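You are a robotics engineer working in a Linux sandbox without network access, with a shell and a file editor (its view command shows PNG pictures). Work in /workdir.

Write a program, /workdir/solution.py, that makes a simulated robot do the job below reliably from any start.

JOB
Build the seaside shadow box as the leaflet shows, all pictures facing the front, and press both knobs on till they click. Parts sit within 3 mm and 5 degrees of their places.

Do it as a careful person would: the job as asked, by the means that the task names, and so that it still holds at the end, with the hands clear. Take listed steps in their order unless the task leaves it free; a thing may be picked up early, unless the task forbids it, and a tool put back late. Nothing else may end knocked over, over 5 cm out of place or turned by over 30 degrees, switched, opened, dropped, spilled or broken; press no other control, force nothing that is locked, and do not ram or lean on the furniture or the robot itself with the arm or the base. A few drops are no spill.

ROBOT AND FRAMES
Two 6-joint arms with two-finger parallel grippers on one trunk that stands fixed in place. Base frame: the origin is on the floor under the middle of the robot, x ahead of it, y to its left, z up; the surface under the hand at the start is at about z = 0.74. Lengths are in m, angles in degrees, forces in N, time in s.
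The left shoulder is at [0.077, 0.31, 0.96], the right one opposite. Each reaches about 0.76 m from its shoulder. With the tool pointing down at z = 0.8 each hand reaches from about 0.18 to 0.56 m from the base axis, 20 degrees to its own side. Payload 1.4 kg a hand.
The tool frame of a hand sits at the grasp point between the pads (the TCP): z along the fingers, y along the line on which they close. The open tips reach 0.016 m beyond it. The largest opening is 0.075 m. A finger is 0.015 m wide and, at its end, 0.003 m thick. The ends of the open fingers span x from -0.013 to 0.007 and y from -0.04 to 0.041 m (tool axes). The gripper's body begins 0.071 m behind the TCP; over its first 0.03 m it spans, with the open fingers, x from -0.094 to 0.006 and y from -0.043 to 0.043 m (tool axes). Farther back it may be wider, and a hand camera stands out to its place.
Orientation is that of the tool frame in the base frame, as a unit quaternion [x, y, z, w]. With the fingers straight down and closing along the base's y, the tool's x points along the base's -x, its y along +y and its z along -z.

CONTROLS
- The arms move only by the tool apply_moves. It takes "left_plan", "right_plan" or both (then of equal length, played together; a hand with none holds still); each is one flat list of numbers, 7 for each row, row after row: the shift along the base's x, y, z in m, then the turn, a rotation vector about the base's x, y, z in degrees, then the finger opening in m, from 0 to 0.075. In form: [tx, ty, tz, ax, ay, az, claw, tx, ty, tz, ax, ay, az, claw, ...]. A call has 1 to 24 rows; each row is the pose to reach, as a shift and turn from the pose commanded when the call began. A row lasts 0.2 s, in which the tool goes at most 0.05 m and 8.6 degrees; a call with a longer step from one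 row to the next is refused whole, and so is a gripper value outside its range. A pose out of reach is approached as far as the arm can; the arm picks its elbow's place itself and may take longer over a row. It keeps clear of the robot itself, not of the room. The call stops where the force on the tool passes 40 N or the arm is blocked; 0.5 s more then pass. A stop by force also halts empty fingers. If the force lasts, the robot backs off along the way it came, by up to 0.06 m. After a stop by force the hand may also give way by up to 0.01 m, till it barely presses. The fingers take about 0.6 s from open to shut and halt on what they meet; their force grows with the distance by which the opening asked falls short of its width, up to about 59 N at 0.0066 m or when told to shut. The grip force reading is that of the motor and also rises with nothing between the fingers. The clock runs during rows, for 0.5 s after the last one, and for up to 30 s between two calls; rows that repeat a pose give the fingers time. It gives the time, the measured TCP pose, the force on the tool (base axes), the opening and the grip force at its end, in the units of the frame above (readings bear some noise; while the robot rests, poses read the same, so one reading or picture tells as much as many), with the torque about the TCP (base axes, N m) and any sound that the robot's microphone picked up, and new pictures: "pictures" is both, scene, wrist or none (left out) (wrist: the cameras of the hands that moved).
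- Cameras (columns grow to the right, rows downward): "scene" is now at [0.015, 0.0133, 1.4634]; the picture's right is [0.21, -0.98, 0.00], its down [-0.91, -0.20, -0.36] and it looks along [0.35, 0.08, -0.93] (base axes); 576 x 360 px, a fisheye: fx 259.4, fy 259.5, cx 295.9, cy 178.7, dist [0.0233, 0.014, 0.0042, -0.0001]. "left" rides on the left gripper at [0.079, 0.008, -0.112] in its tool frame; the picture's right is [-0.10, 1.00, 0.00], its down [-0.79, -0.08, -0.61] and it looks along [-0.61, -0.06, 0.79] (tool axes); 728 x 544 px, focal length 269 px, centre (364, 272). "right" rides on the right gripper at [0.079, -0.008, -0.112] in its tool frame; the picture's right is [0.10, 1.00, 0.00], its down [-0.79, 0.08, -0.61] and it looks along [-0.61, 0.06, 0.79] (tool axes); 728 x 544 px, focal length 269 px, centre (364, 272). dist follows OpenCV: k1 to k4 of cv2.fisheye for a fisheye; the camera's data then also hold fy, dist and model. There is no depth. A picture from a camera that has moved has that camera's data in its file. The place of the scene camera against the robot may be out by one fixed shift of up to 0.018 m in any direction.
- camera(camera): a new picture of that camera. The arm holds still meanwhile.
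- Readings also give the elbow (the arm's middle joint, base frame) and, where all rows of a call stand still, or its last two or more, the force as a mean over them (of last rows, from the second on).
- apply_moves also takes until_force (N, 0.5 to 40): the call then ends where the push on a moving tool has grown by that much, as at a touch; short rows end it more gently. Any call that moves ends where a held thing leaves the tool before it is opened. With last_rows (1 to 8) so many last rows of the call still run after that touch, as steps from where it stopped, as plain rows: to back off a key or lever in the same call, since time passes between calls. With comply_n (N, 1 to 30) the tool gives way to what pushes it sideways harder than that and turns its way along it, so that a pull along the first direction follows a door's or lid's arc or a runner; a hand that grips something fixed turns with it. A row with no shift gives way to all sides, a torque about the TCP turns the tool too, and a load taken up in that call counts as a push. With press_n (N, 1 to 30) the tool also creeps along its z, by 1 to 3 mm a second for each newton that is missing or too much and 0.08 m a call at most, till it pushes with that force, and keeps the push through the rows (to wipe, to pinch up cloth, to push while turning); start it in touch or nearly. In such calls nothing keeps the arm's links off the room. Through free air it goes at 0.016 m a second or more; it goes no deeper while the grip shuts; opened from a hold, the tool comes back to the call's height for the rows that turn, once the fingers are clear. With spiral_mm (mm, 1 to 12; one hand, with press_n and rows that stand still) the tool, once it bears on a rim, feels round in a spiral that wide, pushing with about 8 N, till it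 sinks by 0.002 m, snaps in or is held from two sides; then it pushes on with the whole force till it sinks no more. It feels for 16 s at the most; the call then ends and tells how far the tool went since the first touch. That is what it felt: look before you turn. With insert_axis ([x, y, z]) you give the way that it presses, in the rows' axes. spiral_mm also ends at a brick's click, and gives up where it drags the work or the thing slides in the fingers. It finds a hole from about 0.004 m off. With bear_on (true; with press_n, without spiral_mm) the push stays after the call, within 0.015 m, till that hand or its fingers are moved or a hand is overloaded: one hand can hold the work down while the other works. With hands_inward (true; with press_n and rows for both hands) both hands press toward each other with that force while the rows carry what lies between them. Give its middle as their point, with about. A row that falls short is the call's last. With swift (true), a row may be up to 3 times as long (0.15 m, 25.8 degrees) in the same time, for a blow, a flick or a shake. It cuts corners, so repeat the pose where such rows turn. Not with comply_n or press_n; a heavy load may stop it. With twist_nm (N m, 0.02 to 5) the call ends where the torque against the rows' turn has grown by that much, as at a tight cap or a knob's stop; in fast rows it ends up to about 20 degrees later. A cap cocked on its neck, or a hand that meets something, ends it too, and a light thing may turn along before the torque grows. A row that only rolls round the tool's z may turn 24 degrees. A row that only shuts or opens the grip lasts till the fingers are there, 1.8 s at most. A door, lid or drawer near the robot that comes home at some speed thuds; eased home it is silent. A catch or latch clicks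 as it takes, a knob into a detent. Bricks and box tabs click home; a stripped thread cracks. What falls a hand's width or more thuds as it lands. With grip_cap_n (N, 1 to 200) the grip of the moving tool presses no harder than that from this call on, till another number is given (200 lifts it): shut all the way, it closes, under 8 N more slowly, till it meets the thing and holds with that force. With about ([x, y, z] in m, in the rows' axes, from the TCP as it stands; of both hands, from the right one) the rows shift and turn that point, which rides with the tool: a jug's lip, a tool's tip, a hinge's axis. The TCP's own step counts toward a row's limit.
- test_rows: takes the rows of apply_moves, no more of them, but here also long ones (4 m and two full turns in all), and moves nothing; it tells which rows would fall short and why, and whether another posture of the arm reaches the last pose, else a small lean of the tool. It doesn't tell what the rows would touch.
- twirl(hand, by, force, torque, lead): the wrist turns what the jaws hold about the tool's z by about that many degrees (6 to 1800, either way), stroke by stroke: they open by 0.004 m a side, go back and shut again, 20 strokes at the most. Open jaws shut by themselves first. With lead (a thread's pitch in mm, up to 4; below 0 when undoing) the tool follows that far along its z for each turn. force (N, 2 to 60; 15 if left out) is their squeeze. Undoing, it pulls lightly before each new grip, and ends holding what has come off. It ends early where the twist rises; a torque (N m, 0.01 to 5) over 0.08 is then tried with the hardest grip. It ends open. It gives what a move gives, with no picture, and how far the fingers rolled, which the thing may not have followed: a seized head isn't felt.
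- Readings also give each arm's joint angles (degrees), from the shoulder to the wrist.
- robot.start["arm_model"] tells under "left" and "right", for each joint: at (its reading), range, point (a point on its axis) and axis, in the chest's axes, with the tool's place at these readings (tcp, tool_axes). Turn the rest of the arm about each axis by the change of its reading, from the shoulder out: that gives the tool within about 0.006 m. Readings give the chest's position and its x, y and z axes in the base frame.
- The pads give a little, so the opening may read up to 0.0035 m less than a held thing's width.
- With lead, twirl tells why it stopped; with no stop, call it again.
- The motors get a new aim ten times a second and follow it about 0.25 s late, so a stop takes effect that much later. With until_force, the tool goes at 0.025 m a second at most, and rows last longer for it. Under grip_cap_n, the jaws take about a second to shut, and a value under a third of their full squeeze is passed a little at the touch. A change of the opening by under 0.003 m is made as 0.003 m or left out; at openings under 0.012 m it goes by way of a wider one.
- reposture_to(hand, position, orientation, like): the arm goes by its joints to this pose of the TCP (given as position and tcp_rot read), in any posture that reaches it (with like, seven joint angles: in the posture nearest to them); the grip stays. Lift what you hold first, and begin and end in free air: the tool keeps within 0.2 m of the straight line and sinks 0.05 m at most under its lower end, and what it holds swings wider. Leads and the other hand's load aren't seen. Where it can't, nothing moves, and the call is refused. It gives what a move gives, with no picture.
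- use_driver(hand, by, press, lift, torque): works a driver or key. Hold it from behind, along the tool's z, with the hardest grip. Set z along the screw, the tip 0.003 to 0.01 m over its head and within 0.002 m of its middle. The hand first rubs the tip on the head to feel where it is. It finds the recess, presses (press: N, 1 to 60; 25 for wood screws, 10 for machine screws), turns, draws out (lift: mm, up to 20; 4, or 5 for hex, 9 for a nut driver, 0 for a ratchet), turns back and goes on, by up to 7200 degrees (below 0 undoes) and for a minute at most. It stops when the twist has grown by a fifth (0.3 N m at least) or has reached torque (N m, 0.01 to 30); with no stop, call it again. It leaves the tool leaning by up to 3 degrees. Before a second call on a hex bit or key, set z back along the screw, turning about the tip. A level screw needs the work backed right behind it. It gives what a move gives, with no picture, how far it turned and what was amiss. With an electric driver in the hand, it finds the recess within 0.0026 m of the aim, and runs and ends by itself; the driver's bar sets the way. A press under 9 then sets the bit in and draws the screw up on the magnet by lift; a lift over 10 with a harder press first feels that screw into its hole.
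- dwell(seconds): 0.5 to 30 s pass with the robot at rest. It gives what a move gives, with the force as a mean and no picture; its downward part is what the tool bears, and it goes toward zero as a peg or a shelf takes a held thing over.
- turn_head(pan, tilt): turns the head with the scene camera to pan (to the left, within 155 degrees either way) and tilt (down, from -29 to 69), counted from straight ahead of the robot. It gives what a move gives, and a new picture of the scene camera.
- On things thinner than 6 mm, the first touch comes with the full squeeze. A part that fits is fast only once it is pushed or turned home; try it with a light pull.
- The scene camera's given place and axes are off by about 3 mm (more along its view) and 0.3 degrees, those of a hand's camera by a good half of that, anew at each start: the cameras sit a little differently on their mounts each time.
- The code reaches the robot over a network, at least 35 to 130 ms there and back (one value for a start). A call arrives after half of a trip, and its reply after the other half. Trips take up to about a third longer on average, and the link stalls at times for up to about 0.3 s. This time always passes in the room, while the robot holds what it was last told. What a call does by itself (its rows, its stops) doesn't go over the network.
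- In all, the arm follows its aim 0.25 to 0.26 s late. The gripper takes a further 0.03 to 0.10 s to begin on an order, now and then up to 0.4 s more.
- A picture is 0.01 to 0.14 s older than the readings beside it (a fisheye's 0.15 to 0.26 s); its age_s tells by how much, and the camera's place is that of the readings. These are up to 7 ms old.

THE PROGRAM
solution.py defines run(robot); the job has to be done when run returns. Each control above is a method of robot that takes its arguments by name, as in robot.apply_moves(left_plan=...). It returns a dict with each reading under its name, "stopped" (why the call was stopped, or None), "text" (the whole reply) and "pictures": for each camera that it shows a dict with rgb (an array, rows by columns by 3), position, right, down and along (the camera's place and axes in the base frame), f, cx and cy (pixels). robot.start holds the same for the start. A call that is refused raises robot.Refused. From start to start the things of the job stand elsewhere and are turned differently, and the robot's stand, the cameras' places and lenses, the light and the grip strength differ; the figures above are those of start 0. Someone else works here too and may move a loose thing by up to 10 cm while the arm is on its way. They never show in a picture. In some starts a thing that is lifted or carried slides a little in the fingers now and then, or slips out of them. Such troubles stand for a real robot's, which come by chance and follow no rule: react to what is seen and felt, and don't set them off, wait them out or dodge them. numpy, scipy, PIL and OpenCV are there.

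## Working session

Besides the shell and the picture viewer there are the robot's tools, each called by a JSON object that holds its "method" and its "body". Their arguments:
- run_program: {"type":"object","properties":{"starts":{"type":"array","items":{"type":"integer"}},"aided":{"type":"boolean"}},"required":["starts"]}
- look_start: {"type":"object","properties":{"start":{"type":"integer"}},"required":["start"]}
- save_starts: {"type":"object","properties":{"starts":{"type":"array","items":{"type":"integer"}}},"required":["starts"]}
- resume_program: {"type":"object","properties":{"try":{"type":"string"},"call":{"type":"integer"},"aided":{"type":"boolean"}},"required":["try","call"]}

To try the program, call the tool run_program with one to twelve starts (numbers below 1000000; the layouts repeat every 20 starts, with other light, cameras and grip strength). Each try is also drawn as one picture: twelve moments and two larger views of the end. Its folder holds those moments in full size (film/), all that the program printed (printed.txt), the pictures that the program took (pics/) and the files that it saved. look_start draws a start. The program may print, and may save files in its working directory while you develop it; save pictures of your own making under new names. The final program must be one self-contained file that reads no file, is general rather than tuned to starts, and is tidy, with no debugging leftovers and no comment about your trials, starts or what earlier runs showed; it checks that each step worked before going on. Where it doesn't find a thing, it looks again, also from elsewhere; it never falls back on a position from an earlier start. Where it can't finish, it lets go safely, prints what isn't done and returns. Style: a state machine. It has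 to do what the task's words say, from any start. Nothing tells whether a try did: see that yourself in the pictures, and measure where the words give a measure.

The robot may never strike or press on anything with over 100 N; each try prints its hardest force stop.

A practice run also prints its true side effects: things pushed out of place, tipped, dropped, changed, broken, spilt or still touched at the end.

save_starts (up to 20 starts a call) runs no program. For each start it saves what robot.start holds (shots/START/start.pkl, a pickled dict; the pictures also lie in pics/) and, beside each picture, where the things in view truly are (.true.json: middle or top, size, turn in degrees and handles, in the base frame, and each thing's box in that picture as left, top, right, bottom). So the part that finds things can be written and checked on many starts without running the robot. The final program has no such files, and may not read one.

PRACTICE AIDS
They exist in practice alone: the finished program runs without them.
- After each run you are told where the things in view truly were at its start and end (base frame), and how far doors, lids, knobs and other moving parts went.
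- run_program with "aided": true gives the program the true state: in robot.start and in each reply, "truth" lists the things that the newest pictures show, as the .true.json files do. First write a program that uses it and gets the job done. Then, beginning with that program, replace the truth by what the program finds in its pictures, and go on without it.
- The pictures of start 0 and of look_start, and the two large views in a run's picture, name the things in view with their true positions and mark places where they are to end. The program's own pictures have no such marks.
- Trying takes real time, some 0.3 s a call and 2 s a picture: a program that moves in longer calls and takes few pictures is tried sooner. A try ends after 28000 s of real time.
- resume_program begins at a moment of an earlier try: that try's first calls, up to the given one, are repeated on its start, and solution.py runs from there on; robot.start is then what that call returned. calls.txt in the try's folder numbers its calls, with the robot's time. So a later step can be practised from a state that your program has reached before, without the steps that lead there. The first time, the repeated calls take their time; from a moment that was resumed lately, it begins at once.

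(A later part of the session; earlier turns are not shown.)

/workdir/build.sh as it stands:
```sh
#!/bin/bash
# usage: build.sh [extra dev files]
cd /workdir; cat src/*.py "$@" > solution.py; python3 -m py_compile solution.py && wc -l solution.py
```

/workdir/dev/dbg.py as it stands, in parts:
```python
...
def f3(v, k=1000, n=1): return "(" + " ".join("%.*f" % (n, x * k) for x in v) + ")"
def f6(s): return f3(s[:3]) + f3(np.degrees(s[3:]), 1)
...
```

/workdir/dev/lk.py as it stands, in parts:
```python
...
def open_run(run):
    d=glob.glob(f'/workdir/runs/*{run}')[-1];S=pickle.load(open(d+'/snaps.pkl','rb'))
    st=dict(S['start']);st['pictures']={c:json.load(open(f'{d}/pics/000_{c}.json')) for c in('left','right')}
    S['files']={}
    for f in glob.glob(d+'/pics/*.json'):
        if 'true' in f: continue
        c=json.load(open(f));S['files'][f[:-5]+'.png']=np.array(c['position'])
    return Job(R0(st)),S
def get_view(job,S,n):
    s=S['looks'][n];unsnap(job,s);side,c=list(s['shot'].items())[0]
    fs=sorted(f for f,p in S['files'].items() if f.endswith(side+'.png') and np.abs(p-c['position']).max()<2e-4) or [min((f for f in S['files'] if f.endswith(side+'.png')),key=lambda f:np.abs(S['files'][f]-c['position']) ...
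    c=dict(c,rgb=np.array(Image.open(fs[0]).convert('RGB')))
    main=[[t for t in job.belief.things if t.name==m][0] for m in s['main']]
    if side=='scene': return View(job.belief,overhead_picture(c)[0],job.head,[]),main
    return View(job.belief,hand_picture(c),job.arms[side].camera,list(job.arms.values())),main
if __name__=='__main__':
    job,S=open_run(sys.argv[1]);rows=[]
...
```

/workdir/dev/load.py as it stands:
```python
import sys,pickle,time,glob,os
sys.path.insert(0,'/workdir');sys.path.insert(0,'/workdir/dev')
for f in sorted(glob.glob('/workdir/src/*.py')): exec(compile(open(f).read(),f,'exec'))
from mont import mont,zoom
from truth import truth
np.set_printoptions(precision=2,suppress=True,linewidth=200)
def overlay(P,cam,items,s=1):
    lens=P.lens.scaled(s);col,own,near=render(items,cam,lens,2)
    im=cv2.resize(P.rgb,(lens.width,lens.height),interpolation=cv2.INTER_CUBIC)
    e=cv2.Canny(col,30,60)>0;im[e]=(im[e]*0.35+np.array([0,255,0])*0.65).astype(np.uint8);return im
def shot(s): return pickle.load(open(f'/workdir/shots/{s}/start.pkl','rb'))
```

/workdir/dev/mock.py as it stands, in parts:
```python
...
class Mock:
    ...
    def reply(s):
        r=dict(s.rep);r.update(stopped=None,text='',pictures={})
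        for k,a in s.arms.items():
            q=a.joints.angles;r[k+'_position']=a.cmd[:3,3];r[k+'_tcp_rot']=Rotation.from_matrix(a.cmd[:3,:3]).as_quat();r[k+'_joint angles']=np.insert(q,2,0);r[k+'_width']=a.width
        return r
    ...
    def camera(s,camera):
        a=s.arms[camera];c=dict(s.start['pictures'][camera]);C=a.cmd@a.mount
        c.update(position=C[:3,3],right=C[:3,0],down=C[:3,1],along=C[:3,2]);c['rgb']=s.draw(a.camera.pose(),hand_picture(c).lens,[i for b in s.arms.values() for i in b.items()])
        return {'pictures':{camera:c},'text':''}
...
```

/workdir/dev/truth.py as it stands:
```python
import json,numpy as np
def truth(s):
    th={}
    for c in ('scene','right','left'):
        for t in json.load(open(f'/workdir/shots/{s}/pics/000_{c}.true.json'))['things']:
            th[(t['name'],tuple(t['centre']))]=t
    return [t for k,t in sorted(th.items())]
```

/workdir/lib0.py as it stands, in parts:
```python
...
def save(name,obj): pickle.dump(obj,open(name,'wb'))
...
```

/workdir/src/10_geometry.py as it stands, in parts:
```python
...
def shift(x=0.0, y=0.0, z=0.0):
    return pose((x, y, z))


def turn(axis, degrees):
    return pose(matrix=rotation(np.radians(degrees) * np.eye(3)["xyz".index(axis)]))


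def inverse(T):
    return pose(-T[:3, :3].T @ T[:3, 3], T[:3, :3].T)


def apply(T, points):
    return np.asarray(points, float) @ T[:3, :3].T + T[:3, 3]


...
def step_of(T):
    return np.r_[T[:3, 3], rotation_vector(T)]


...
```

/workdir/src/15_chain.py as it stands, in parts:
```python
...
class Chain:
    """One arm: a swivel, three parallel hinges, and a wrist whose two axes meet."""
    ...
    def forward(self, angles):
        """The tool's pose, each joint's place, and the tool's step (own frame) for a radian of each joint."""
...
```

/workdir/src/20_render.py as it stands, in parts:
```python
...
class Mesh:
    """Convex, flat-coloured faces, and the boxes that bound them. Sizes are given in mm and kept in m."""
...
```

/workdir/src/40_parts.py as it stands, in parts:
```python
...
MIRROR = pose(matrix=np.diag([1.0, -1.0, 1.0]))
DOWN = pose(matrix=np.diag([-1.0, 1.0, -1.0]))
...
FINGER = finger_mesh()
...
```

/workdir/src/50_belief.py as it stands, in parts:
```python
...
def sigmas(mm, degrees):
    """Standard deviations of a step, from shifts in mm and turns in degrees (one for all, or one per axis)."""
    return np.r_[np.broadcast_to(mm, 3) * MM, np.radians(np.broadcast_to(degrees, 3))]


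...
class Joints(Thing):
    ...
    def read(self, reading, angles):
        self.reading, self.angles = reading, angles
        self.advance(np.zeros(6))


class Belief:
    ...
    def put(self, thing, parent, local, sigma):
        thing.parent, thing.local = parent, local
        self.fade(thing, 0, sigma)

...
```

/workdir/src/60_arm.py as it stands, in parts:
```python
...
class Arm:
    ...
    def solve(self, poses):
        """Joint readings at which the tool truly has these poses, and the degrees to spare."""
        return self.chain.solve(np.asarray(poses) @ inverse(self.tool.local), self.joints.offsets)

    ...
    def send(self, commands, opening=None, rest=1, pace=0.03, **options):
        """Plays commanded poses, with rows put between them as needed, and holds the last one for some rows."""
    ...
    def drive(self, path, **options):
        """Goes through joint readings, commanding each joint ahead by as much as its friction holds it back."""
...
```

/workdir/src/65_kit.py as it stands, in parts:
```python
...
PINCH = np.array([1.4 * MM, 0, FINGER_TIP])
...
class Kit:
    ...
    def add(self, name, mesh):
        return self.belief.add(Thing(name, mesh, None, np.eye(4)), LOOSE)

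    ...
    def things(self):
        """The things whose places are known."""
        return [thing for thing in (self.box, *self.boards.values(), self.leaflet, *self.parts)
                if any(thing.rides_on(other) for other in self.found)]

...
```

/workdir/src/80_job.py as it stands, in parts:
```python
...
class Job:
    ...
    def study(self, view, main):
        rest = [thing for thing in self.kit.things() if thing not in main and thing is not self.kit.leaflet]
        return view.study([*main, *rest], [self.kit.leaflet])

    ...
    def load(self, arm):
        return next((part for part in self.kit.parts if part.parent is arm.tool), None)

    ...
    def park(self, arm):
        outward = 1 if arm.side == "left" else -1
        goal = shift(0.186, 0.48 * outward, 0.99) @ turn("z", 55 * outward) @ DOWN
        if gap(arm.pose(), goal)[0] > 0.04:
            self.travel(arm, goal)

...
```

View /workdir/v/a.png

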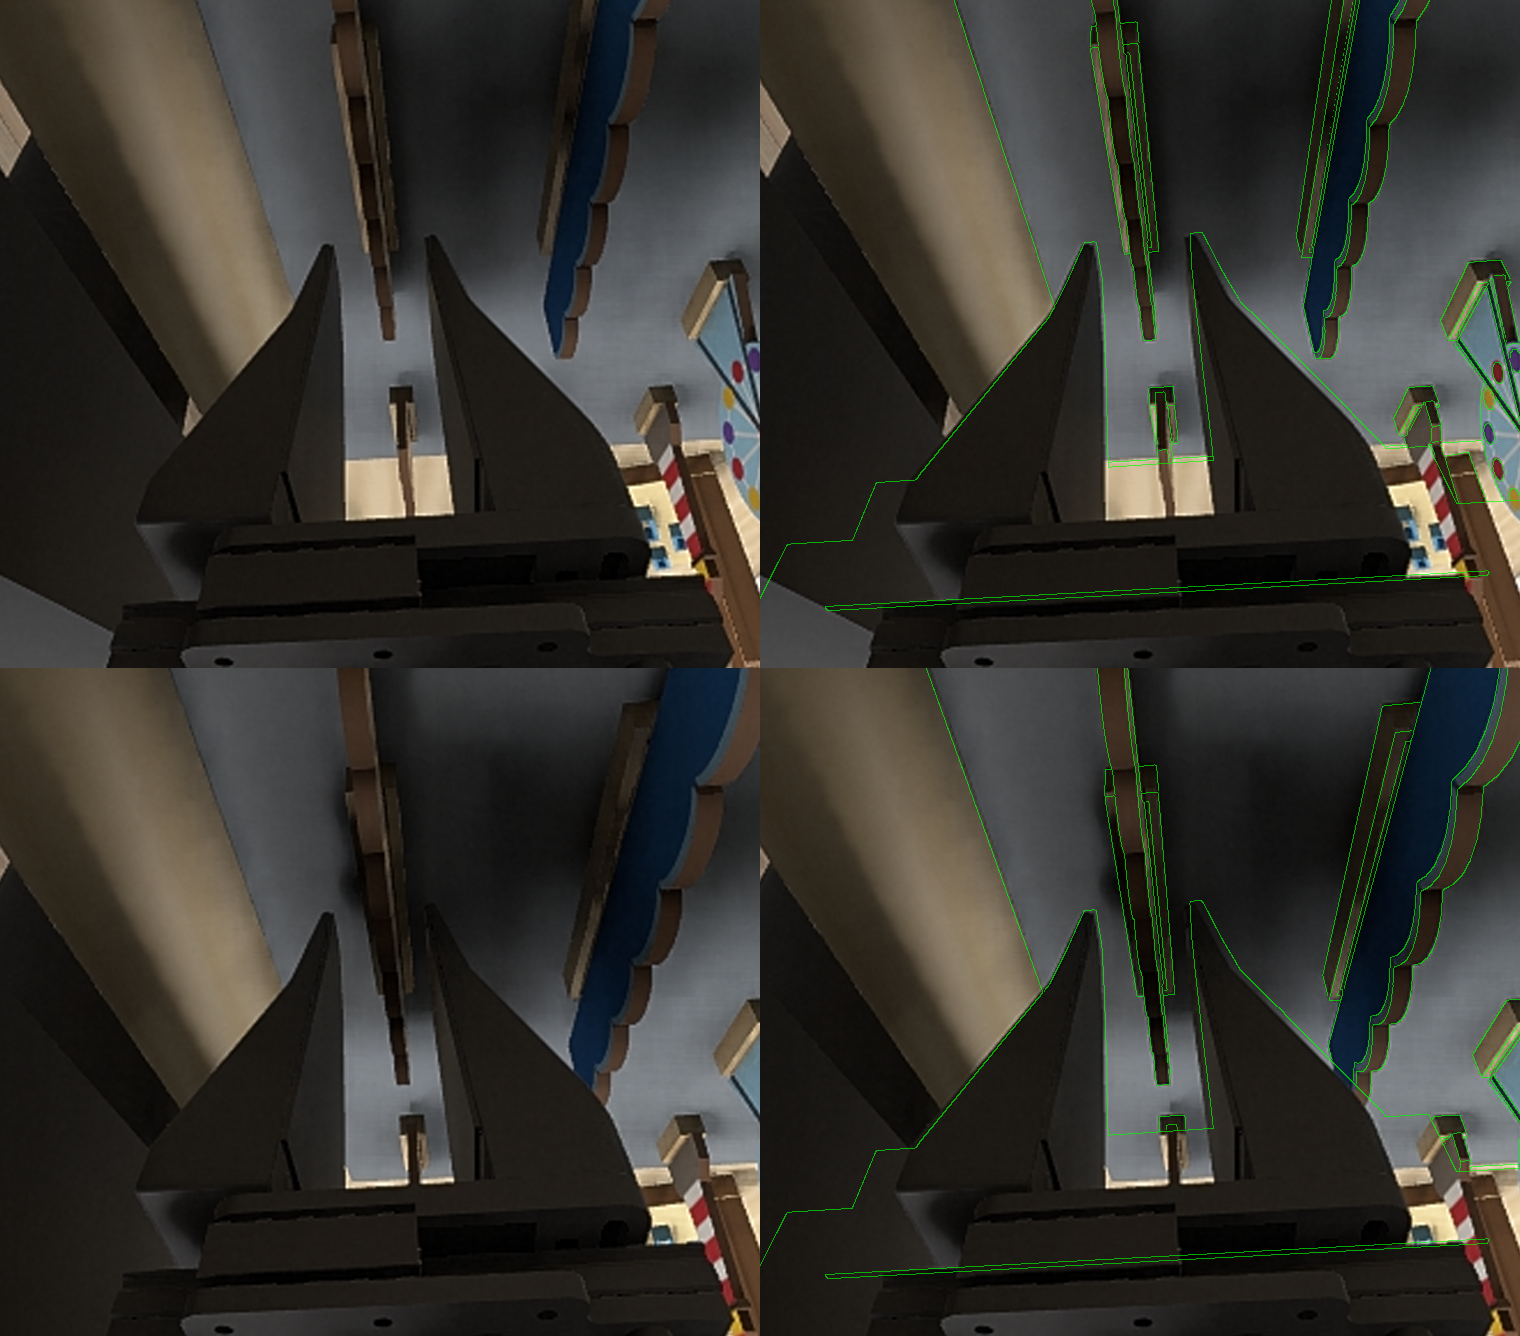

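```bash
cd /workdir && cat > dev/fg.py <<'E'
exec(open('/workdir/dev/lk.py').read().split("if __name__")[0])
class Body:
    def __init__(s,a): s.a=a
    def items(s): return s.a.items()[2:]
for run in sys.argv[1:]:
    job,S=open_run(run);print(run)
    for n in range(len(S['looks'])):
        v,main=get_view(job,S,n)
        if v.camera is job.head: continue
        a=[a for a in job.arms.values() if a.camera is v.camera][0]
        if a.width<.012: continue
        job.study(v,main);before=step_of(inverse(a.mount)@a.camera.local)
        job.belief.put(a.camera,a.tool,a.mount,sigmas(1.8,.2))
        a.tool.mesh=Mesh().add(FINGER,shift(y=a.width/2)).add(FINGER,MIRROR@shift(y=a.width/2))
        v.hands=[Body(a)]
        m=v.study([a.tool],[t for t in job.kit.things()],doubt=3)[a.tool]
        tip=apply(inverse(a.camera.local),PINCH)-apply(inverse(a.mount),PINCH)
        print(n,a.side,'w%.1f'%(a.width*1000),m.count,'%.2f'%m.share,f6(step_of(inverse(a.mount)@a.camera.local)),'tip(tool axes)',f3(a.mount[:3,:3]@tip),'before',f6(before))
E
python3 dev/fg.py 009_start0 009_start1 009_start2 009_start3
```

```text
009_start0
0 right w75.0 500 0.98 (-0.1 0.1 -1.4)(0.4 0.1 0.1) tip(tool axes) (-1.6 0.1 0.7) before (-0.8 -1.9 -1.2)(-0.1 -0.0 0.0)
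1 right w75.0 500 0.99 (-0.2 -0.1 -1.2)(0.3 0.1 0.1) tip(tool axes) (-1.4 0.0 0.6) before (-0.4 -1.2 -0.8)(-0.1 -0.0 0.0)
2 left w75.0 500 1.00 (-0.7 0.8 2.4)(0.4 0.0 0.0) tip(tool axes) (1.2 0.7 -1.8) before (-0.3 2.5 1.1)(0.1 -0.0 0.0)
3 left w75.0 500 0.97 (-0.4 1.0 2.2)(0.4 -0.1 -0.0) tip(tool axes) (1.1 0.8 -1.7) before (-1.0 1.4 1.0)(0.1 -0.1 0.0)
4 left w21.5 491 0.84 (-1.0 1.0 1.0)(0.2 0.1 0.0) tip(tool axes) (0.9 0.7 -0.5) before (-1.2 -0.4 -0.2)(0.3 -0.0 0.1)
5 left w21.5 482 0.61 (-0.8 1.0 0.7)(0.1 0.1 0.1) tip(tool axes) (1.0 0.5 0.0) before (-1.2 -0.4 -0.3)(0.2 -0.0 0.1)
009_start1
0 right w75.0 500 0.98 (-0.4 -0.3 3.0)(0.3 -0.1 -0.1) tip(tool axes) (1.0 0.5 -2.9) before (0.8 2.7 1.3)(0.1 0.0 -0.0)
1 right w75.0 500 0.99 (-0.4 -0.4 3.0)(0.2 -0.1 -0.1) tip(tool axes) (1.0 0.5 -3.0) before (0.8 2.1 1.0)(0.1 0.0 -0.0)
2 left w75.0 500 1.00 (0.1 -0.5 -2.9)(0.1 0.0 -0.1) tip(tool axes) (-2.4 -0.4 1.8) before (0.3 -1.7 -0.8)(-0.1 0.0 -0.0)
3 left w75.0 500 0.99 (0.3 -0.2 -2.9)(0.3 -0.0 -0.1) tip(tool axes) (-2.5 -0.4 1.8) before (1.3 -1.8 -1.5)(-0.2 -0.0 -0.1)
4 right w34.0 500 0.96 (-0.2 -0.1 1.7)(0.2 -0.1 -0.0) tip(tool axes) (0.5 0.5 -1.8) before (-0.3 1.5 0.2)(0.2 0.0 0.0)
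5 right w34.0 500 0.95 (-0.2 -0.1 1.8)(0.3 -0.1 -0.1) tip(tool axes) (0.5 0.6 -1.8) before (-0.5 1.4 0.5)(0.2 0.0 0.1)
6 right w15.8 440 0.93 (-0.4 -0.2 0.7)(0.2 -0.0 -0.1) tip(tool axes) (-0.1 0.5 -0.9) before (-0.6 1.3 0.7)(0.2 0.1 0.1)
7 right w15.8 430 0.90 (-0.5 -0.1 1.1)(0.2 -0.0 -0.1) tip(tool axes) (0.1 0.5 -1.2) before (-0.4 0.4 0.7)(0.3 0.1 0.1)
8 right w15.8 436 0.91 (-0.5 -0.2 1.1)(0.2 0.0 -0.0) tip(tool axes) (0.1 0.5 -1.3) before (-0.3 0.3 0.8)(0.3 0.1 0.1)
9 right w33.8 500 1.00 (-0.2 -0.2 1.9)(0.3 -0.1 -0.0) tip(tool axes) (0.5 0.5 -2.0) before (-0.3 0.2 0.9)(0.3 0.1 0.1)
10 left w22.2 471 0.95 (0.3 0.1 -3.6)(0.3 -0.1 -0.2) tip(tool axes) (-2.9 -0.3 2.4) before (0.5 -1.4 -2.9)(-0.1 0.1 0.1)
11 left w22.2 469 0.97 (0.2 -0.1 -2.9)(0.3 -0.0 -0.2) tip(tool axes) (-2.6 -0.3 1.8) before (0.6 -1.3 -2.8)(-0.1 0.1 0.1)
009_start2
0 right w74.9 500 0.97 (0.1 -1.9 2.3)(0.4 -0.0 0.0) tip(tool axes) (-0.9 0.1 -3.4) before (-0.7 -1.4 -0.2)(-0.0 -0.0 0.0)
1 right w74.9 500 0.99 (0.2 -2.1 1.9)(0.2 -0.1 0.0) tip(tool axes) (-0.9 0.1 -3.0) before (-0.1 -1.2 -0.2)(-0.0 -0.0 -0.0)
2 left w74.9 500 0.95 (0.1 0.4 -3.4)(0.3 0.1 -0.1) tip(tool axes) (-2.4 -0.6 2.6) before (-1.6 1.0 0.2)(0.0 -0.0 0.1)
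3 left w74.9 500 0.95 (0.2 0.6 -3.4)(0.4 0.0 -0.1) tip(tool axes) (-2.5 -0.6 2.5) before (-1.6 1.3 0.2)(0.1 -0.0 0.1)
4 left w22.0 469 0.98 (0.1 0.7 -4.0)(0.3 0.1 -0.1) tip(tool axes) (-2.6 -0.6 3.1) before (-0.7 0.1 1.0)(0.2 0.0 0.1)
5 left w22.0 461 0.86 (0.1 0.6 -3.9)(0.3 0.1 -0.0) tip(tool axes) (-2.5 -0.5 3.0) before (-0.7 0.1 1.0)(0.2 0.0 0.1)
009_start3
0 right w75.0 500 0.97 (-1.8 1.5 1.5)(0.2 -0.1 0.1) tip(tool axes) (1.9 1.7 -0.5) before (2.0 4.4 1.7)(0.1 0.0 -0.1)
1 right w75.0 500 0.89 (-1.8 1.3 1.4)(0.0 -0.1 0.0) tip(tool axes) (2.0 1.8 -0.3) before (1.8 4.6 1.8)(0.1 0.0 -0.1)
2 right w75.0 500 0.95 (-1.8 1.5 1.5)(0.1 -0.0 0.1) tip(tool axes) (2.0 1.7 -0.5) before (1.5 5.0 2.0)(0.2 0.0 -0.1)
3 left w75.0 500 0.98 (0.2 -0.9 1.5)(0.2 0.0 0.1) tip(tool axes) (-0.3 -0.3 -2.1) before (0.6 -0.1 -0.2)(-0.0 0.0 -0.0)
4 left w75.0 500 0.99 (0.1 -0.9 1.6)(0.2 0.0 0.1) tip(tool axes) (-0.3 -0.3 -2.1) before (0.5 -0.7 -0.4)(-0.0 0.0 -0.0)
5 left w75.0 500 0.94 (0.2 -0.9 1.8)(0.2 0.0 0.0) tip(tool axes) (-0.2 -0.2 -2.3) before (0.7 -1.1 -1.0)(-0.1 0.0 -0.0)
6 left w75.0 500 0.98 (0.2 -0.9 1.7)(0.2 0.0 0.0) tip(tool axes) (-0.2 -0.2 -2.2) before (0.7 -1.2 -1.1)(-0.1 0.0 -0.0)
7 left w22.1 487 0.94 (0.2 -0.5 0.8)(0.3 0.0 -0.0) tip(tool axes) (-0.6 -0.3 -1.4) before (-0.5 -0.1 -1.6)(0.0 0.0 0.0)
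8 left w22.1 494 0.98 (0.0 -0.5 0.9)(0.3 0.1 -0.0) tip(tool axes) (-0.6 -0.4 -1.5) before (-0.4 -0.0 -1.6)(0.0 0.0 0.0)
```

```bash
cd /workdir && cat > dev/x1.py <<'E'

import pickle
def run(robot):
    job = Job(robot); rng = np.random.default_rng(1); out = []
    for a in job.arms.values(): job.park(a)
    for side, places in (("left", [(0.38, -0.06, 0.92, -40, 0), (0.27, 0.27, 0.90, 90, 0), (0.52, 0.2, 0.90, 0, -15)]), ("right", [(0.36, -0.1, 0.92, 30, 0)])):
        a = job.arms[side]
        for x, y, z, yaw, lean in places:
            goal = shift(x, y, z) @ turn("z", yaw) @ turn("y", lean) @ DOWN
            q0 = a.solve(goal)[0]; a.drive(np.linspace(a.joints.angles, q0, 20)); cmd = a.chain.solve(a.command)[0]
            for k in range(45):
                size = (1.0, 0.3, 0.1)[k % 3]
                cmd = cmd + size * rng.normal(0, 1, 6) * (0.5, 1, 0.6, 0.8, 0.8, 0.8) * (rng.random(6) < 0.8) - (0.3 * (cmd - q0) if k % 3 == 0 else 0)
                if k % 9 == 8: cmd = last
                a.send([a.chain.forward(cmd)[0]], rest=1); last = cmd
                out.append(dict(side=side, place=(x, y, z), cmd=cmd, q=a.chain.solve(a.joints.reading)[0], raw=a.joints.angles, f=a.reply[side + "_contact_force"]))
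        job.park(a)
    pickle.dump(out, open("x1.pkl", "wb"))
E
./build.sh dev/x1.py
```

```text
1970 solution.py
```

{"method": "run_program", "body": {"starts": [0,2], "aided": true}}

```text
start 0: the program crashed; ended at 30 s after 15 calls; force stops 0; side effects: none; picture: runs/010_start0/film.png
truly, at the start (base frame, m): shadow box frame middle [0.357, -0.117, 0.8], turned 119.0 degrees; surf cutout middle [0.278, 0.306, 0.76], turned -92.0 degrees; beach hut cutout middle [0.274, 0.159, 0.77], turned -92.0 degrees; boat cutout middle [0.329, 0.157, 0.778], turned -92.0 degrees; wave cutout middle [0.333, 0.304, 0.765], turned -92.0 degrees; pier cutout middle [0.394, 0.315, 0.778], turned -92.0 degrees; lighthouse cutout middle [0.389, 0.145, 0.791], turned -92.0 degrees; big wheel cutout middle [0.391, 0.225, 0.791], turned -92.0 degrees; striped side panel middle [0.468, 0.304, 0.792], turned -92.0 degrees; striped side panel middle [0.465, 0.172, 0.792], turned -92.0 degrees; sky panel middle [0.501, -0.369, 0.792], turned -91.0 degrees; clear pane middle [0.446, -0.368, 0.792], turned -91.0 degrees; top frame middle [0.303, -0.344, 0.77], turned 141.0 degrees; corner knob middle [0.301, -0.481, 0.756], turned 65.0 degrees; corner knob middle [0.463, -0.497, 0.756], turned 167.0 degrees; cutout board middle [0.382, 0.241, 0.75], turned -92.0 degrees
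truly, at the end (base frame, m): shadow box frame middle [0.432, -0.118, 0.8], turned 120.0 degrees; surf cutout middle [0.278, 0.306, 0.76], turned -92.0 degrees; beach hut cutout middle [0.274, 0.159, 0.77], turned -92.0 degrees; boat cutout middle [0.329, 0.157, 0.778], turned -92.0 degrees; wave cutout middle [0.333, 0.304, 0.765], turned -92.0 degrees; pier cutout middle [0.394, 0.315, 0.778], turned -92.0 degrees; lighthouse cutout middle [0.389, 0.145, 0.791], turned -92.0 degrees; big wheel cutout middle [0.391, 0.225, 0.791], turned -92.0 degrees; striped side panel middle [0.468, 0.304, 0.792], turned -92.0 degrees; striped side panel middle [0.465, 0.172, 0.792], turned -92.0 degrees; sky panel middle [0.501, -0.369, 0.792], turned -91.0 degrees; clear pane middle [0.446, -0.368, 0.792], turned -91.0 degrees; top frame middle [0.303, -0.344, 0.77], turned 141.0 degrees; corner knob middle [0.301, -0.481, 0.756], turned 65.0 degrees; corner knob middle [0.463, -0.497, 0.756], turned 167.0 degrees; shadow box leaflet middle [0.659, -0.145, 0.873], turned -93.0 degrees
Traceback (most recent call last):
  File "solution.py", line 1967, in run
    a.send([a.chain.forward(cmd)[0]], rest=1); last = cmd
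    ~~~~~~^^^^^^^^^^^^^^^^^^^^^^^^^^^^^^^^^^^
  File "solution.py", line 1189, in send
    raise Trouble(f"the {self.side} arm was stopped: {reply['stopped'] or 'out of reach'}")
<run_path>.Trouble: the left arm was stopped: out of reach

start 2: the program crashed; ended at 30 s after 15 calls; force stops 0; side effects: none; picture: runs/010_start2/film.png
truly, at the start (base frame, m): shadow box frame middle [0.378, -0.082, 0.8], turned -69.0 degrees; surf cutout middle [0.231, 0.247, 0.76], turned -88.0 degrees; beach hut cutout middle [0.236, 0.1, 0.77], turned -88.0 degrees; boat cutout middle [0.291, 0.102, 0.778], turned -88.0 degrees; wave cutout middle [0.286, 0.249, 0.765], turned -88.0 degrees; pier cutout middle [0.346, 0.264, 0.778], turned -88.0 degrees; lighthouse cutout middle [0.351, 0.094, 0.791], turned -88.0 degrees; big wheel cutout middle [0.349, 0.174, 0.791], turned -88.0 degrees; striped side panel middle [0.421, 0.257, 0.792], turned -88.0 degrees; striped side panel middle [0.425, 0.125, 0.792], turned -88.0 degrees; sky panel middle [0.456, -0.392, 0.792], turned -92.0 degrees; clear pane middle [0.401, -0.39, 0.792], turned -92.0 degrees; top frame middle [0.294, -0.301, 0.761], turned -179.0 degrees; corner knob middle [0.309, -0.524, 0.756], turned -21.0 degrees; corner knob middle [0.417, -0.527, 0.756], turned -94.0 degrees; cutout board middle [0.338, 0.188, 0.75], turned -88.0 degrees
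truly, at the end (base frame, m): shadow box frame middle [0.378, -0.082, 0.8], turned -69.0 degrees; surf cutout middle [0.231, 0.247, 0.76], turned -88.0 degrees; beach hut cutout middle [0.236, 0.1, 0.77], turned -88.0 degrees; boat cutout middle [0.291, 0.102, 0.778], turned -88.0 degrees; wave cutout middle [0.286, 0.249, 0.765], turned -88.0 degrees; pier cutout middle [0.346, 0.264, 0.778], turned -88.0 degrees; lighthouse cutout middle [0.351, 0.094, 0.791], turned -88.0 degrees; big wheel cutout middle [0.349, 0.174, 0.791], turned -88.0 degrees; striped side panel middle [0.421, 0.257, 0.792], turned -88.0 degrees; striped side panel middle [0.425, 0.125, 0.792], turned -88.0 degrees; sky panel middle [0.456, -0.392, 0.792], turned -92.0 degrees; clear pane middle [0.401, -0.39, 0.792], turned -92.0 degrees; top frame middle [0.294, -0.301, 0.761], turned -179.0 degrees; corner knob middle [0.309, -0.524, 0.756], turned -21.0 degrees; corner knob middle [0.417, -0.527, 0.756], turned -94.0 degrees; shadow box leaflet middle [0.628, -0.105, 0.873], turned -88.0 degrees
Traceback (most recent call last):
  File "solution.py", line 1967, in run
    a.send([a.chain.forward(cmd)[0]], rest=1); last = cmd
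    ~~~~~~^^^^^^^^^^^^^^^^^^^^^^^^^^^^^^^^^^^
  File "solution.py", line 1189, in send
    raise Trouble(f"the {self.side} arm was stopped: {reply['stopped'] or 'out of reach'}")
<run_path>.Trouble: the left arm was stopped: out of reach
```

```bash
cd /workdir && sed -i 's/(0.38, -0.06, 0.92, -40, 0)/(0.38, -0.03, 0.895, -40, 0)/; s/(0.36, -0.1, 0.92, 30, 0)/(0.36, -0.1, 0.90, 30, 0)/; s/(0.52, 0.2, 0.90, 0, -15)/(0.52, 0.2, 0.88, 0, -15)/; s/                if k % 9 == 8: cmd = last/                cmd = np.clip(last if k % 9 == 8 else cmd, *(a.chain.limits + (2, -2)).T)/' dev/x1.py && python3 - <<'E'
exec(open('/workdir/dev/load.py').read())
c=Chain(shot(0),'left');print(c.limits)
for x,y,z,yaw,lean in [(0.38, -0.03, 0.895, -40, 0), (0.27, 0.27, 0.90, 90, 0), (0.52, 0.2, 0.88, 0, -15)]:print(c.solve(shift(x, y, z) @ turn("z", yaw) @ turn("y", lean) @ DOWN))
E
./build.sh dev/x1.py
```

```text
[[-148.  173.]
 [ -88.  118.]
 [   2.  175.]
 [ -88.   88.]
 [   2.  178.]
 [-118.  118.]]
(array([45.35, 65.06, 24.05, 90.89, 90.  ,  5.35]), np.float64(-2.8946267734845605))
(array([ -3.89, -10.72, 132.79,  57.93,  89.99,  86.11]), np.float64(30.06798250701638))
(array([12.25, 43.25, 67.07, 55.01, 93.14, 11.85]), np.float64(32.98881120755988))
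1970 solution.py
```

{"method": "run_program", "body": {"starts": [0,2], "aided": true}}

```text
start 0: the program ran to its end; ended at 246 s after 194 calls; force stops 0; side effects: none; picture: runs/011_start0/film.png
truly, at the start (base frame, m): shadow box frame middle [0.357, -0.117, 0.8], turned 119.0 degrees; surf cutout middle [0.278, 0.306, 0.76], turned -92.0 degrees; beach hut cutout middle [0.274, 0.159, 0.77], turned -92.0 degrees; boat cutout middle [0.329, 0.157, 0.778], turned -92.0 degrees; wave cutout middle [0.333, 0.304, 0.765], turned -92.0 degrees; pier cutout middle [0.394, 0.315, 0.778], turned -92.0 degrees; lighthouse cutout middle [0.389, 0.145, 0.791], turned -92.0 degrees; big wheel cutout middle [0.391, 0.225, 0.791], turned -92.0 degrees; striped side panel middle [0.468, 0.304, 0.792], turned -92.0 degrees; striped side panel middle [0.465, 0.172, 0.792], turned -92.0 degrees; sky panel middle [0.501, -0.369, 0.792], turned -91.0 degrees; clear pane middle [0.446, -0.368, 0.792], turned -91.0 degrees; top frame middle [0.303, -0.344, 0.77], turned 141.0 degrees; corner knob middle [0.301, -0.481, 0.756], turned 65.0 degrees; corner knob middle [0.463, -0.497, 0.756], turned 167.0 degrees; cutout board middle [0.382, 0.241, 0.75], turned -92.0 degrees
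truly, at the end (base frame, m): shadow box frame middle [0.357, -0.117, 0.8], turned 119.0 degrees; surf cutout middle [0.278, 0.306, 0.76], turned -92.0 degrees; beach hut cutout middle [0.274, 0.159, 0.77], turned -92.0 degrees; boat cutout middle [0.329, 0.157, 0.778], turned -92.0 degrees; wave cutout middle [0.333, 0.304, 0.765], turned -92.0 degrees; pier cutout middle [0.394, 0.315, 0.778], turned -92.0 degrees; lighthouse cutout middle [0.389, 0.145, 0.791], turned -92.0 degrees; big wheel cutout middle [0.391, 0.225, 0.791], turned -92.0 degrees; striped side panel middle [0.468, 0.304, 0.792], turned -92.0 degrees; striped side panel middle [0.465, 0.172, 0.792], turned -92.0 degrees; sky panel middle [0.501, -0.369, 0.792], turned -91.0 degrees; clear pane middle [0.446, -0.368, 0.792], turned -91.0 degrees; top frame middle [0.303, -0.344, 0.77], turned 141.0 degrees; corner knob middle [0.301, -0.481, 0.756], turned 65.0 degrees; corner knob middle [0.463, -0.497, 0.756], turned 167.0 degrees; panel board middle [0.385, -0.396, 0.75], turned -91.0 degrees

start 2: the program ran to its end; ended at 230 s after 194 calls; force stops 0; side effects: none; picture: runs/011_start2/film.png
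truly, at the start (base frame, m): shadow box frame middle [0.378, -0.082, 0.8], turned -69.0 degrees; surf cutout middle [0.231, 0.247, 0.76], turned -88.0 degrees; beach hut cutout middle [0.236, 0.1, 0.77], turned -88.0 degrees; boat cutout middle [0.291, 0.102, 0.778], turned -88.0 degrees; wave cutout middle [0.286, 0.249, 0.765], turned -88.0 degrees; pier cutout middle [0.346, 0.264, 0.778], turned -88.0 degrees; lighthouse cutout middle [0.351, 0.094, 0.791], turned -88.0 degrees; big wheel cutout middle [0.349, 0.174, 0.791], turned -88.0 degrees; striped side panel middle [0.421, 0.257, 0.792], turned -88.0 degrees; striped side panel middle [0.425, 0.125, 0.792], turned -88.0 degrees; sky panel middle [0.456, -0.392, 0.792], turned -92.0 degrees; clear pane middle [0.401, -0.39, 0.792], turned -92.0 degrees; top frame middle [0.294, -0.301, 0.761], turned -179.0 degrees; corner knob middle [0.309, -0.524, 0.756], turned -21.0 degrees; corner knob middle [0.417, -0.527, 0.756], turned -94.0 degrees; cutout board middle [0.338, 0.188, 0.75], turned -88.0 degrees
truly, at the end (base frame, m): shadow box frame middle [0.378, -0.082, 0.8], turned -69.0 degrees; surf cutout middle [0.231, 0.247, 0.76], turned -88.0 degrees; beach hut cutout middle [0.236, 0.1, 0.77], turned -88.0 degrees; boat cutout middle [0.291, 0.102, 0.778], turned -88.0 degrees; wave cutout middle [0.286, 0.249, 0.765], turned -88.0 degrees; pier cutout middle [0.346, 0.264, 0.778], turned -88.0 degrees; lighthouse cutout middle [0.351, 0.094, 0.791], turned -88.0 degrees; big wheel cutout middle [0.349, 0.174, 0.791], turned -88.0 degrees; striped side panel middle [0.421, 0.257, 0.792], turned -88.0 degrees; striped side panel middle [0.425, 0.125, 0.792], turned -88.0 degrees; sky panel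 middle [0.456, -0.392, 0.792], turned -92.0 degrees; clear pane middle [0.401, -0.39, 0.792], turned -92.0 degrees; top frame middle [0.294, -0.301, 0.761], turned -179.0 degrees; corner knob middle [0.309, -0.524, 0.756], turned -21.0 degrees; corner knob middle [0.417, -0.527, 0.756], turned -94.0 degrees; panel board middle [0.34, -0.417, 0.75], turned -92.0 degrees
```

```bash
cd /workdir && cat > dev/x1a.py <<'E'
import pickle,numpy as np,cv2
from PIL import Image,ImageDraw
W,H=250,150;im=Image.new('RGB',(6*W,8*H),'white');d=ImageDraw.Draw(im);r=0
for s in (0,2):
    D=pickle.load(open(f'/workdir/runs/011_start{s}/x1.pkl','rb'))
    for p in range(4):
        E=D[p*45:(p+1)*45];q=np.array([e['q'] for e in E]);c=np.array([e['cmd'] for e in E]);dq=np.diff(q,axis=0);lead=(c-q)[1:]
        print(s,p,np.round(q.mean(0)),'up',[round(np.median(lead[dq[:,j]>.08,j]),2) if (dq[:,j]>.08).any() else None for j in range(6)],'down',[round(np.median(lead[dq[:,j]<-.08,j]),2) if (dq[:,j]<-.08).any() else None for j in range(6)])
        for j in range(6):
            x0,y0=j*W+W/2,r*H+H/2;d.line([x0-W/2+5,y0,x0+W/2-5,y0],'gray');d.line([x0,y0-H/2+5,x0,y0+H/2-5],'gray');k=55 if j==1 else 130
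            for v in(-1,-.5,.5,1):
                if abs(v*k)<H/2:d.line([x0-6,y0-v*k,x0+6,y0-v*k],'black')
            for a,b in zip(dq[:,j],lead[:,j]):x,y=x0+np.clip(a,-1.2,1.2)*95,y0-b*k;d.ellipse([x-2,y-2,x+2,y+2],fill='red')
        r+=1
im.save('/workdir/v/a.png')
E
python3 dev/x1a.py | sed 's/np.float64//g'
```

```text
0 0 [45. 66. 24. 78. 90.  5.] up [(0.1), (-0.67), (-1.16), (7.09), (0.22), (0.18)] down [(-0.14), (0.21), (-0.24), (7.71), (-0.21), (-0.2)]
0 1 [ -4. -10. 133.  58.  91.  85.] up [(0.01), (0.3), (0.13), (0.29), (0.26), (0.16)] down [(0.02), (-0.34), (-0.17), (-0.0), (-0.3), (-0.03)]
0 2 [12. 43. 67. 54. 94. 12.] up [(-0.02), (0.2), (-0.13), (0.04), (0.14), (0.22)] down [(-0.23), (-0.68), (-0.13), (0.15), (-0.14), (-0.35)]
0 3 [34. 31. 83. 65. 90.  2.] up [(0.13), (0.49), (-0.04), (0.06), (0.12), (0.18)] down [(-0.07), (-0.34), (-0.32), (0.12), (-0.17), (-0.16)]
2 0 [45. 65. 25. 81. 90.  5.] up [(0.16), (0.3), (-1.95), (4.77), (0.25), (0.23)] down [(-0.09), (0.69), (-1.08), (5.43), (-0.12), (-0.08)]
2 1 [ -4. -11. 133.  58.  91.  85.] up [(0.01), (0.43), (0.03), (0.23), (0.07), (0.22)] down [(-0.03), (-0.05), (-0.45), (-0.0), (-0.36), (0.07)]
2 2 [12. 43. 67. 53. 94. 12.] up [(0.12), (0.74), (-0.63), (0.22), (0.39), (0.25)] down [(-0.14), (-0.4), (-0.59), (0.45), (-0.14), (-0.0)]
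2 3 [34. 31. 83. 65. 90.  2.] up [(0.08), (0.39), (0.01), (-0.1), (-0.02), (0.11)] down [(-0.16), (-0.45), (-0.08), (-0.1), (-0.1), (-0.11)]
```

View /workdir/v/a.png

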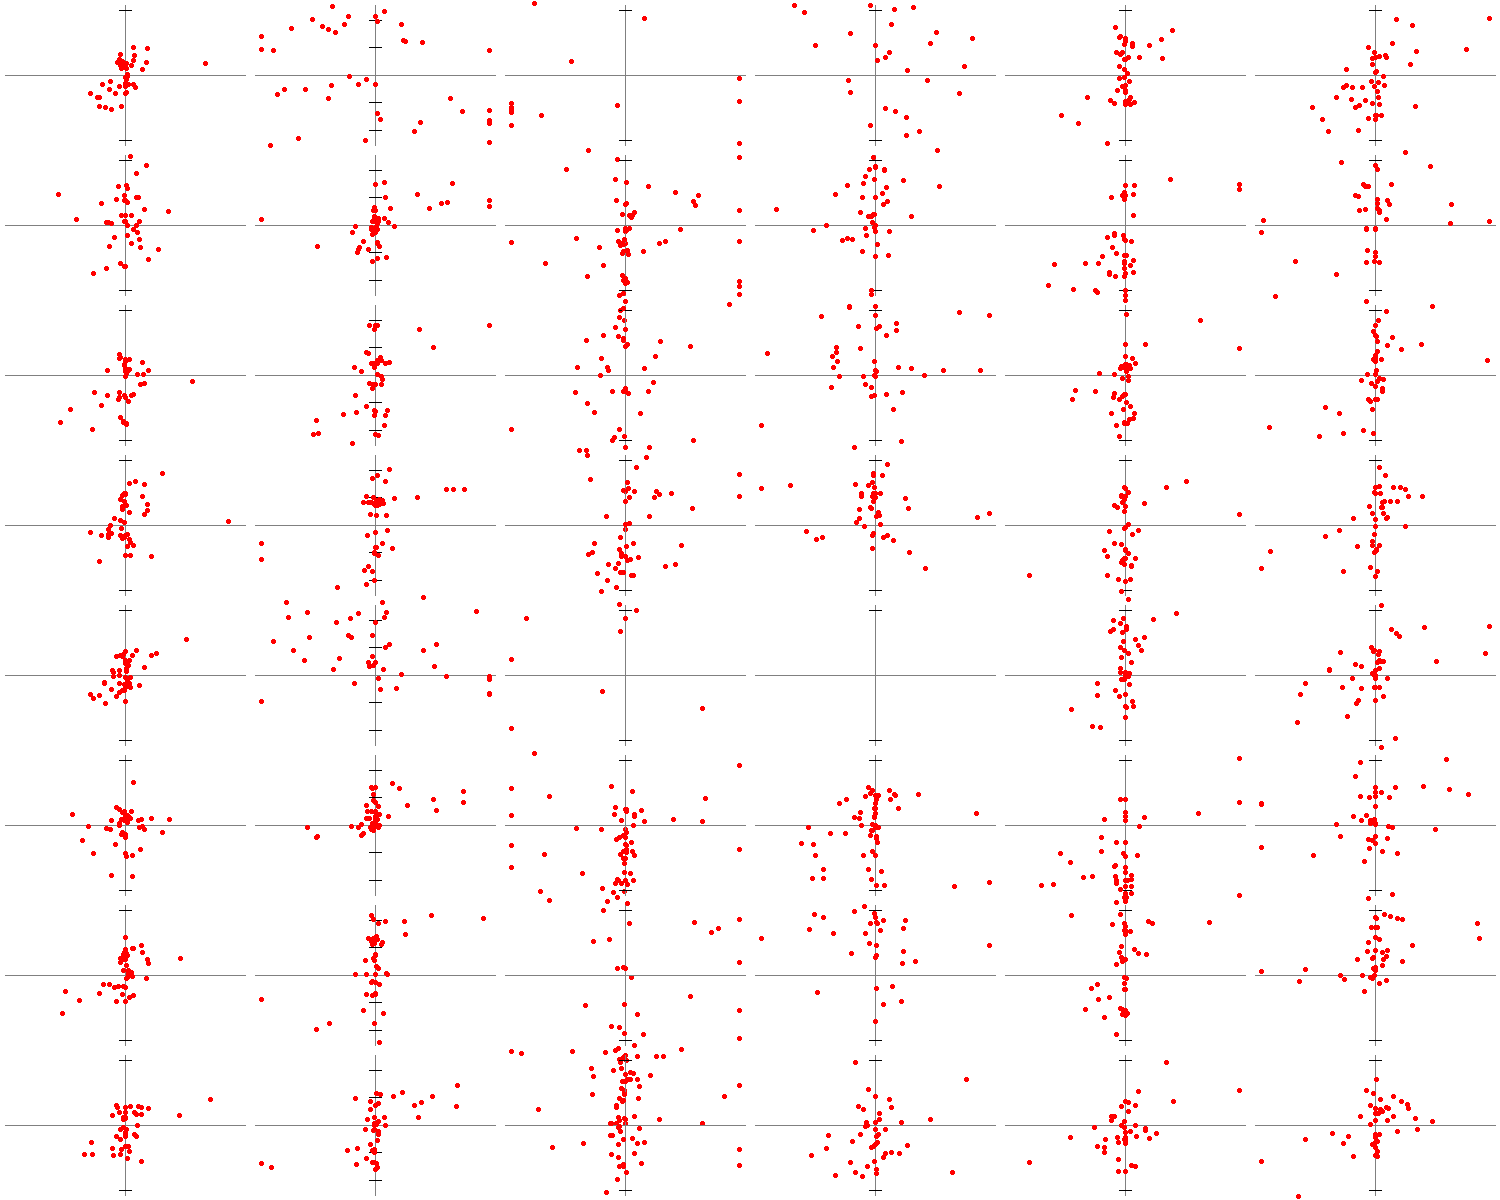

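```bash
cd /workdir && python3 - <<'E'
exec(open('/workdir/dev/load.py').read())
np.set_printoptions(precision=2,suppress=True,linewidth=220,floatmode='fixed',sign=' ')
D=pickle.load(open('/workdir/runs/011_start0/x1.pkl','rb'))
E=D[135:180];q0=E[0]['q']
for e in E[:36]: print(e['cmd']-q0,e['q']-q0,np.round(e['raw']-E[0]['raw'],1))
E
```

```text
[ 0.15 -0.51  0.31 -0.18 -0.06 -0.31] [ 0.00  0.00  0.00  0.00  0.00  0.00] [ 0.00  0.00  0.00  0.00  0.00  0.00]
[ 0.15 -1.17  0.31 -0.18  0.18  0.20] [-0.05 -0.09  0.03 -0.19 -0.04  0.06] [-0.10 -0.10  0.10 -0.30 -0.10  0.00]
[ 0.20 -1.11  0.28 -0.10  0.24  0.11] [-0.05 -0.10  0.02 -0.17 -0.04  0.06] [-0.10 -0.20  0.10 -0.30 -0.10  0.00]
[-0.25 -2.57  0.12 -1.13  0.33  0.42] [-0.22 -2.22  0.44 -1.41  0.17  0.23] [-0.30 -2.10  0.30 -1.30  0.10  0.20]
[ 0.13 -2.48  0.42 -1.25 -0.05  0.42] [ 0.02 -2.04  0.07 -1.04 -0.00  0.36] [ 0.00 -2.20  0.30 -1.30 -0.10  0.20]
[ 0.10 -2.55  0.42 -1.24 -0.03  0.42] [-0.02 -2.04  0.10 -1.07 -0.00  0.33] [-0.10 -2.20  0.30 -1.30 -0.10  0.20]
[ 0.42 -0.46  0.70 -1.20  0.14 -0.08] [ 0.09 -1.10  0.46 -1.18 -0.03 -0.04] [ 0.10 -1.20  0.60 -1.30 -0.10 -0.10]
[ 0.33 -0.41  0.82 -0.90 -0.44 -0.21] [ 0.09 -0.89  0.56 -1.19 -0.24 -0.26] [ 0.10 -1.00  0.70 -1.30 -0.20 -0.30]
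[ 0.33 -0.41  0.82 -0.90 -0.44 -0.21] [ 0.10 -0.91  0.61 -1.22 -0.24 -0.25] [ 0.10 -1.00  0.70 -1.30 -0.20 -0.30]
[ 0.88 -0.54 -0.01 -1.03 -1.63  0.30] [ 0.49 -0.90  0.22 -0.69 -1.25  0.01] [ 0.50 -1.00  0.30 -0.80 -1.30 -0.10]
[ 1.00 -0.54 -0.07 -0.74 -1.78  0.29] [ 0.70 -0.94  0.32 -0.86 -1.21  0.11] [ 0.60 -1.00  0.40 -1.00 -1.30  0.00]
[ 1.06 -0.41 -0.11 -0.78 -1.78  0.19] [ 0.74 -0.86  0.22 -0.66 -1.39  0.04] [ 0.70 -1.00  0.30 -0.80 -1.50 -0.10]
[ 0.32 -0.42 -0.32 -0.56 -1.81  0.54] [ 0.38 -0.95  0.34 -0.86 -1.57  0.16] [ 0.40 -0.90  0.30 -0.90 -1.50  0.10]
[ 0.32 -0.46 -0.32 -0.97 -1.81  0.51] [ 0.43 -0.86  0.05 -0.89 -1.50  0.21] [ 0.40 -0.90  0.00 -0.90 -1.50  0.10]
[ 0.35 -0.49 -0.19 -0.96 -1.69  0.51] [ 0.43 -0.88  0.08 -0.90 -1.50  0.21] [ 0.40 -0.90  0.10 -0.90 -1.50  0.10]
[ 1.55 -0.50  0.92 -0.80  0.08  0.63] [ 1.53 -0.85  0.79 -1.04  0.00  0.45] [ 1.50 -1.00  1.00 -1.20  0.00  0.40]
[ 1.40 -0.51  0.74 -0.68  0.22  0.75] [ 1.48 -0.92  0.88 -1.06  0.01  0.76] [ 1.40 -1.00  1.00 -1.20  0.00  0.60]
[ 1.40 -0.51  0.74 -0.68  0.22  0.75] [ 1.48 -0.92  0.90 -1.08  0.01  0.76] [ 1.40 -1.00  1.00 -1.20  0.00  0.60]
[ 1.41 -0.49  1.08 -1.73  0.99  0.16] [ 1.44 -0.87  0.90 -1.63  0.65  0.24] [ 1.40 -0.90  1.00 -1.70  0.70  0.20]
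[ 1.56 -0.59  1.34 -1.55  0.69  0.09] [ 1.41 -1.00  1.49 -1.77  0.54  0.21] [ 1.40 -1.00  1.50 -1.80  0.50  0.20]
[ 1.56 -0.61  1.34 -1.55  0.69  0.10] [ 1.46 -0.99  1.51 -1.79  0.55  0.26] [ 1.40 -0.90  1.50 -1.80  0.60  0.20]
[ 1.25 -1.26  2.25 -0.66  0.65  0.52] [ 1.32 -0.92  1.74 -0.72  0.69  0.34] [ 1.30 -1.00  1.80 -0.80  0.60  0.20]
[ 1.25 -1.05  2.26 -0.60  0.44  0.52] [ 1.41 -0.91  2.04 -0.67  0.69  0.43] [ 1.30 -1.00  2.10 -0.80  0.60  0.30]
[ 1.25 -1.18  2.37 -0.44  0.51  0.67] [ 1.26 -0.99  2.31 -0.74  0.66  0.42] [ 1.20 -1.00  2.30 -0.80  0.60  0.30]
[ 0.70 -0.96  1.82 -1.51  0.40  0.91] [ 0.98 -0.86  2.13 -1.46  0.55  0.62] [ 1.00 -1.00  2.20 -1.50  0.60  0.60]
[ 0.80 -1.26  1.85 -1.16  0.40  0.91] [ 1.04 -0.85  2.10 -1.40  0.65  0.67] [ 1.00 -1.00  2.20 -1.50  0.60  0.60]
[ 0.80 -1.26  1.85 -1.16  0.40  0.91] [ 1.04 -0.85  2.10 -1.40  0.65  0.67] [ 1.00 -1.00  2.20 -1.50  0.60  0.60]
[ 0.99  0.32  1.23 -1.02  0.47 -0.02] [ 1.07 -0.69  2.05 -1.61  0.69  0.34] [ 1.00 -0.70  2.00 -1.60  0.60  0.20]
[ 0.99  0.71  1.38 -1.02  0.14 -0.04] [ 1.13  0.06  1.99 -1.48  0.66  0.29] [ 1.10  0.00  2.00 -1.60  0.50  0.20]
[ 0.99  1.01  1.38 -0.96  0.17 -0.04] [ 1.15  0.50  1.81 -1.16  0.58  0.32] [ 1.10  0.50  1.80 -1.20  0.60  0.20]
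[ 1.10 -0.43  1.25  0.58  0.28 -0.07] [ 1.05  0.39  1.46  0.49  0.55  0.32] [ 1.00  0.40  1.40  0.40  0.60  0.20]
[ 1.04 -0.43  1.48  0.58  0.60 -0.03] [ 1.00  0.33  1.47  0.44  0.59  0.14] [ 0.90  0.30  1.50  0.40  0.60  0.10]
[ 1.02 -0.56  1.53  0.60  0.57 -0.08] [ 1.00  0.29  1.52  0.42  0.59  0.13] [ 0.90  0.30  1.50  0.40  0.60  0.10]
[ 0.73 -1.61  1.27 -0.30  0.64  0.73] [ 0.82 -0.99  1.47 -0.19  0.51  0.46] [ 0.80 -1.10  1.50 -0.30  0.50  0.50]
[ 0.85 -1.52  1.05 -0.30  0.26  1.17] [ 1.10 -1.00  1.42 -0.35  0.58  0.95] [ 1.00 -1.10  1.50 -0.50  0.50  0.90]
[ 0.85 -1.52  1.05 -0.30  0.26  1.17] [ 0.92 -0.96  1.35 -0.22  0.55  1.03] [ 0.90 -1.00  1.50 -0.40  0.50  1.00]
```

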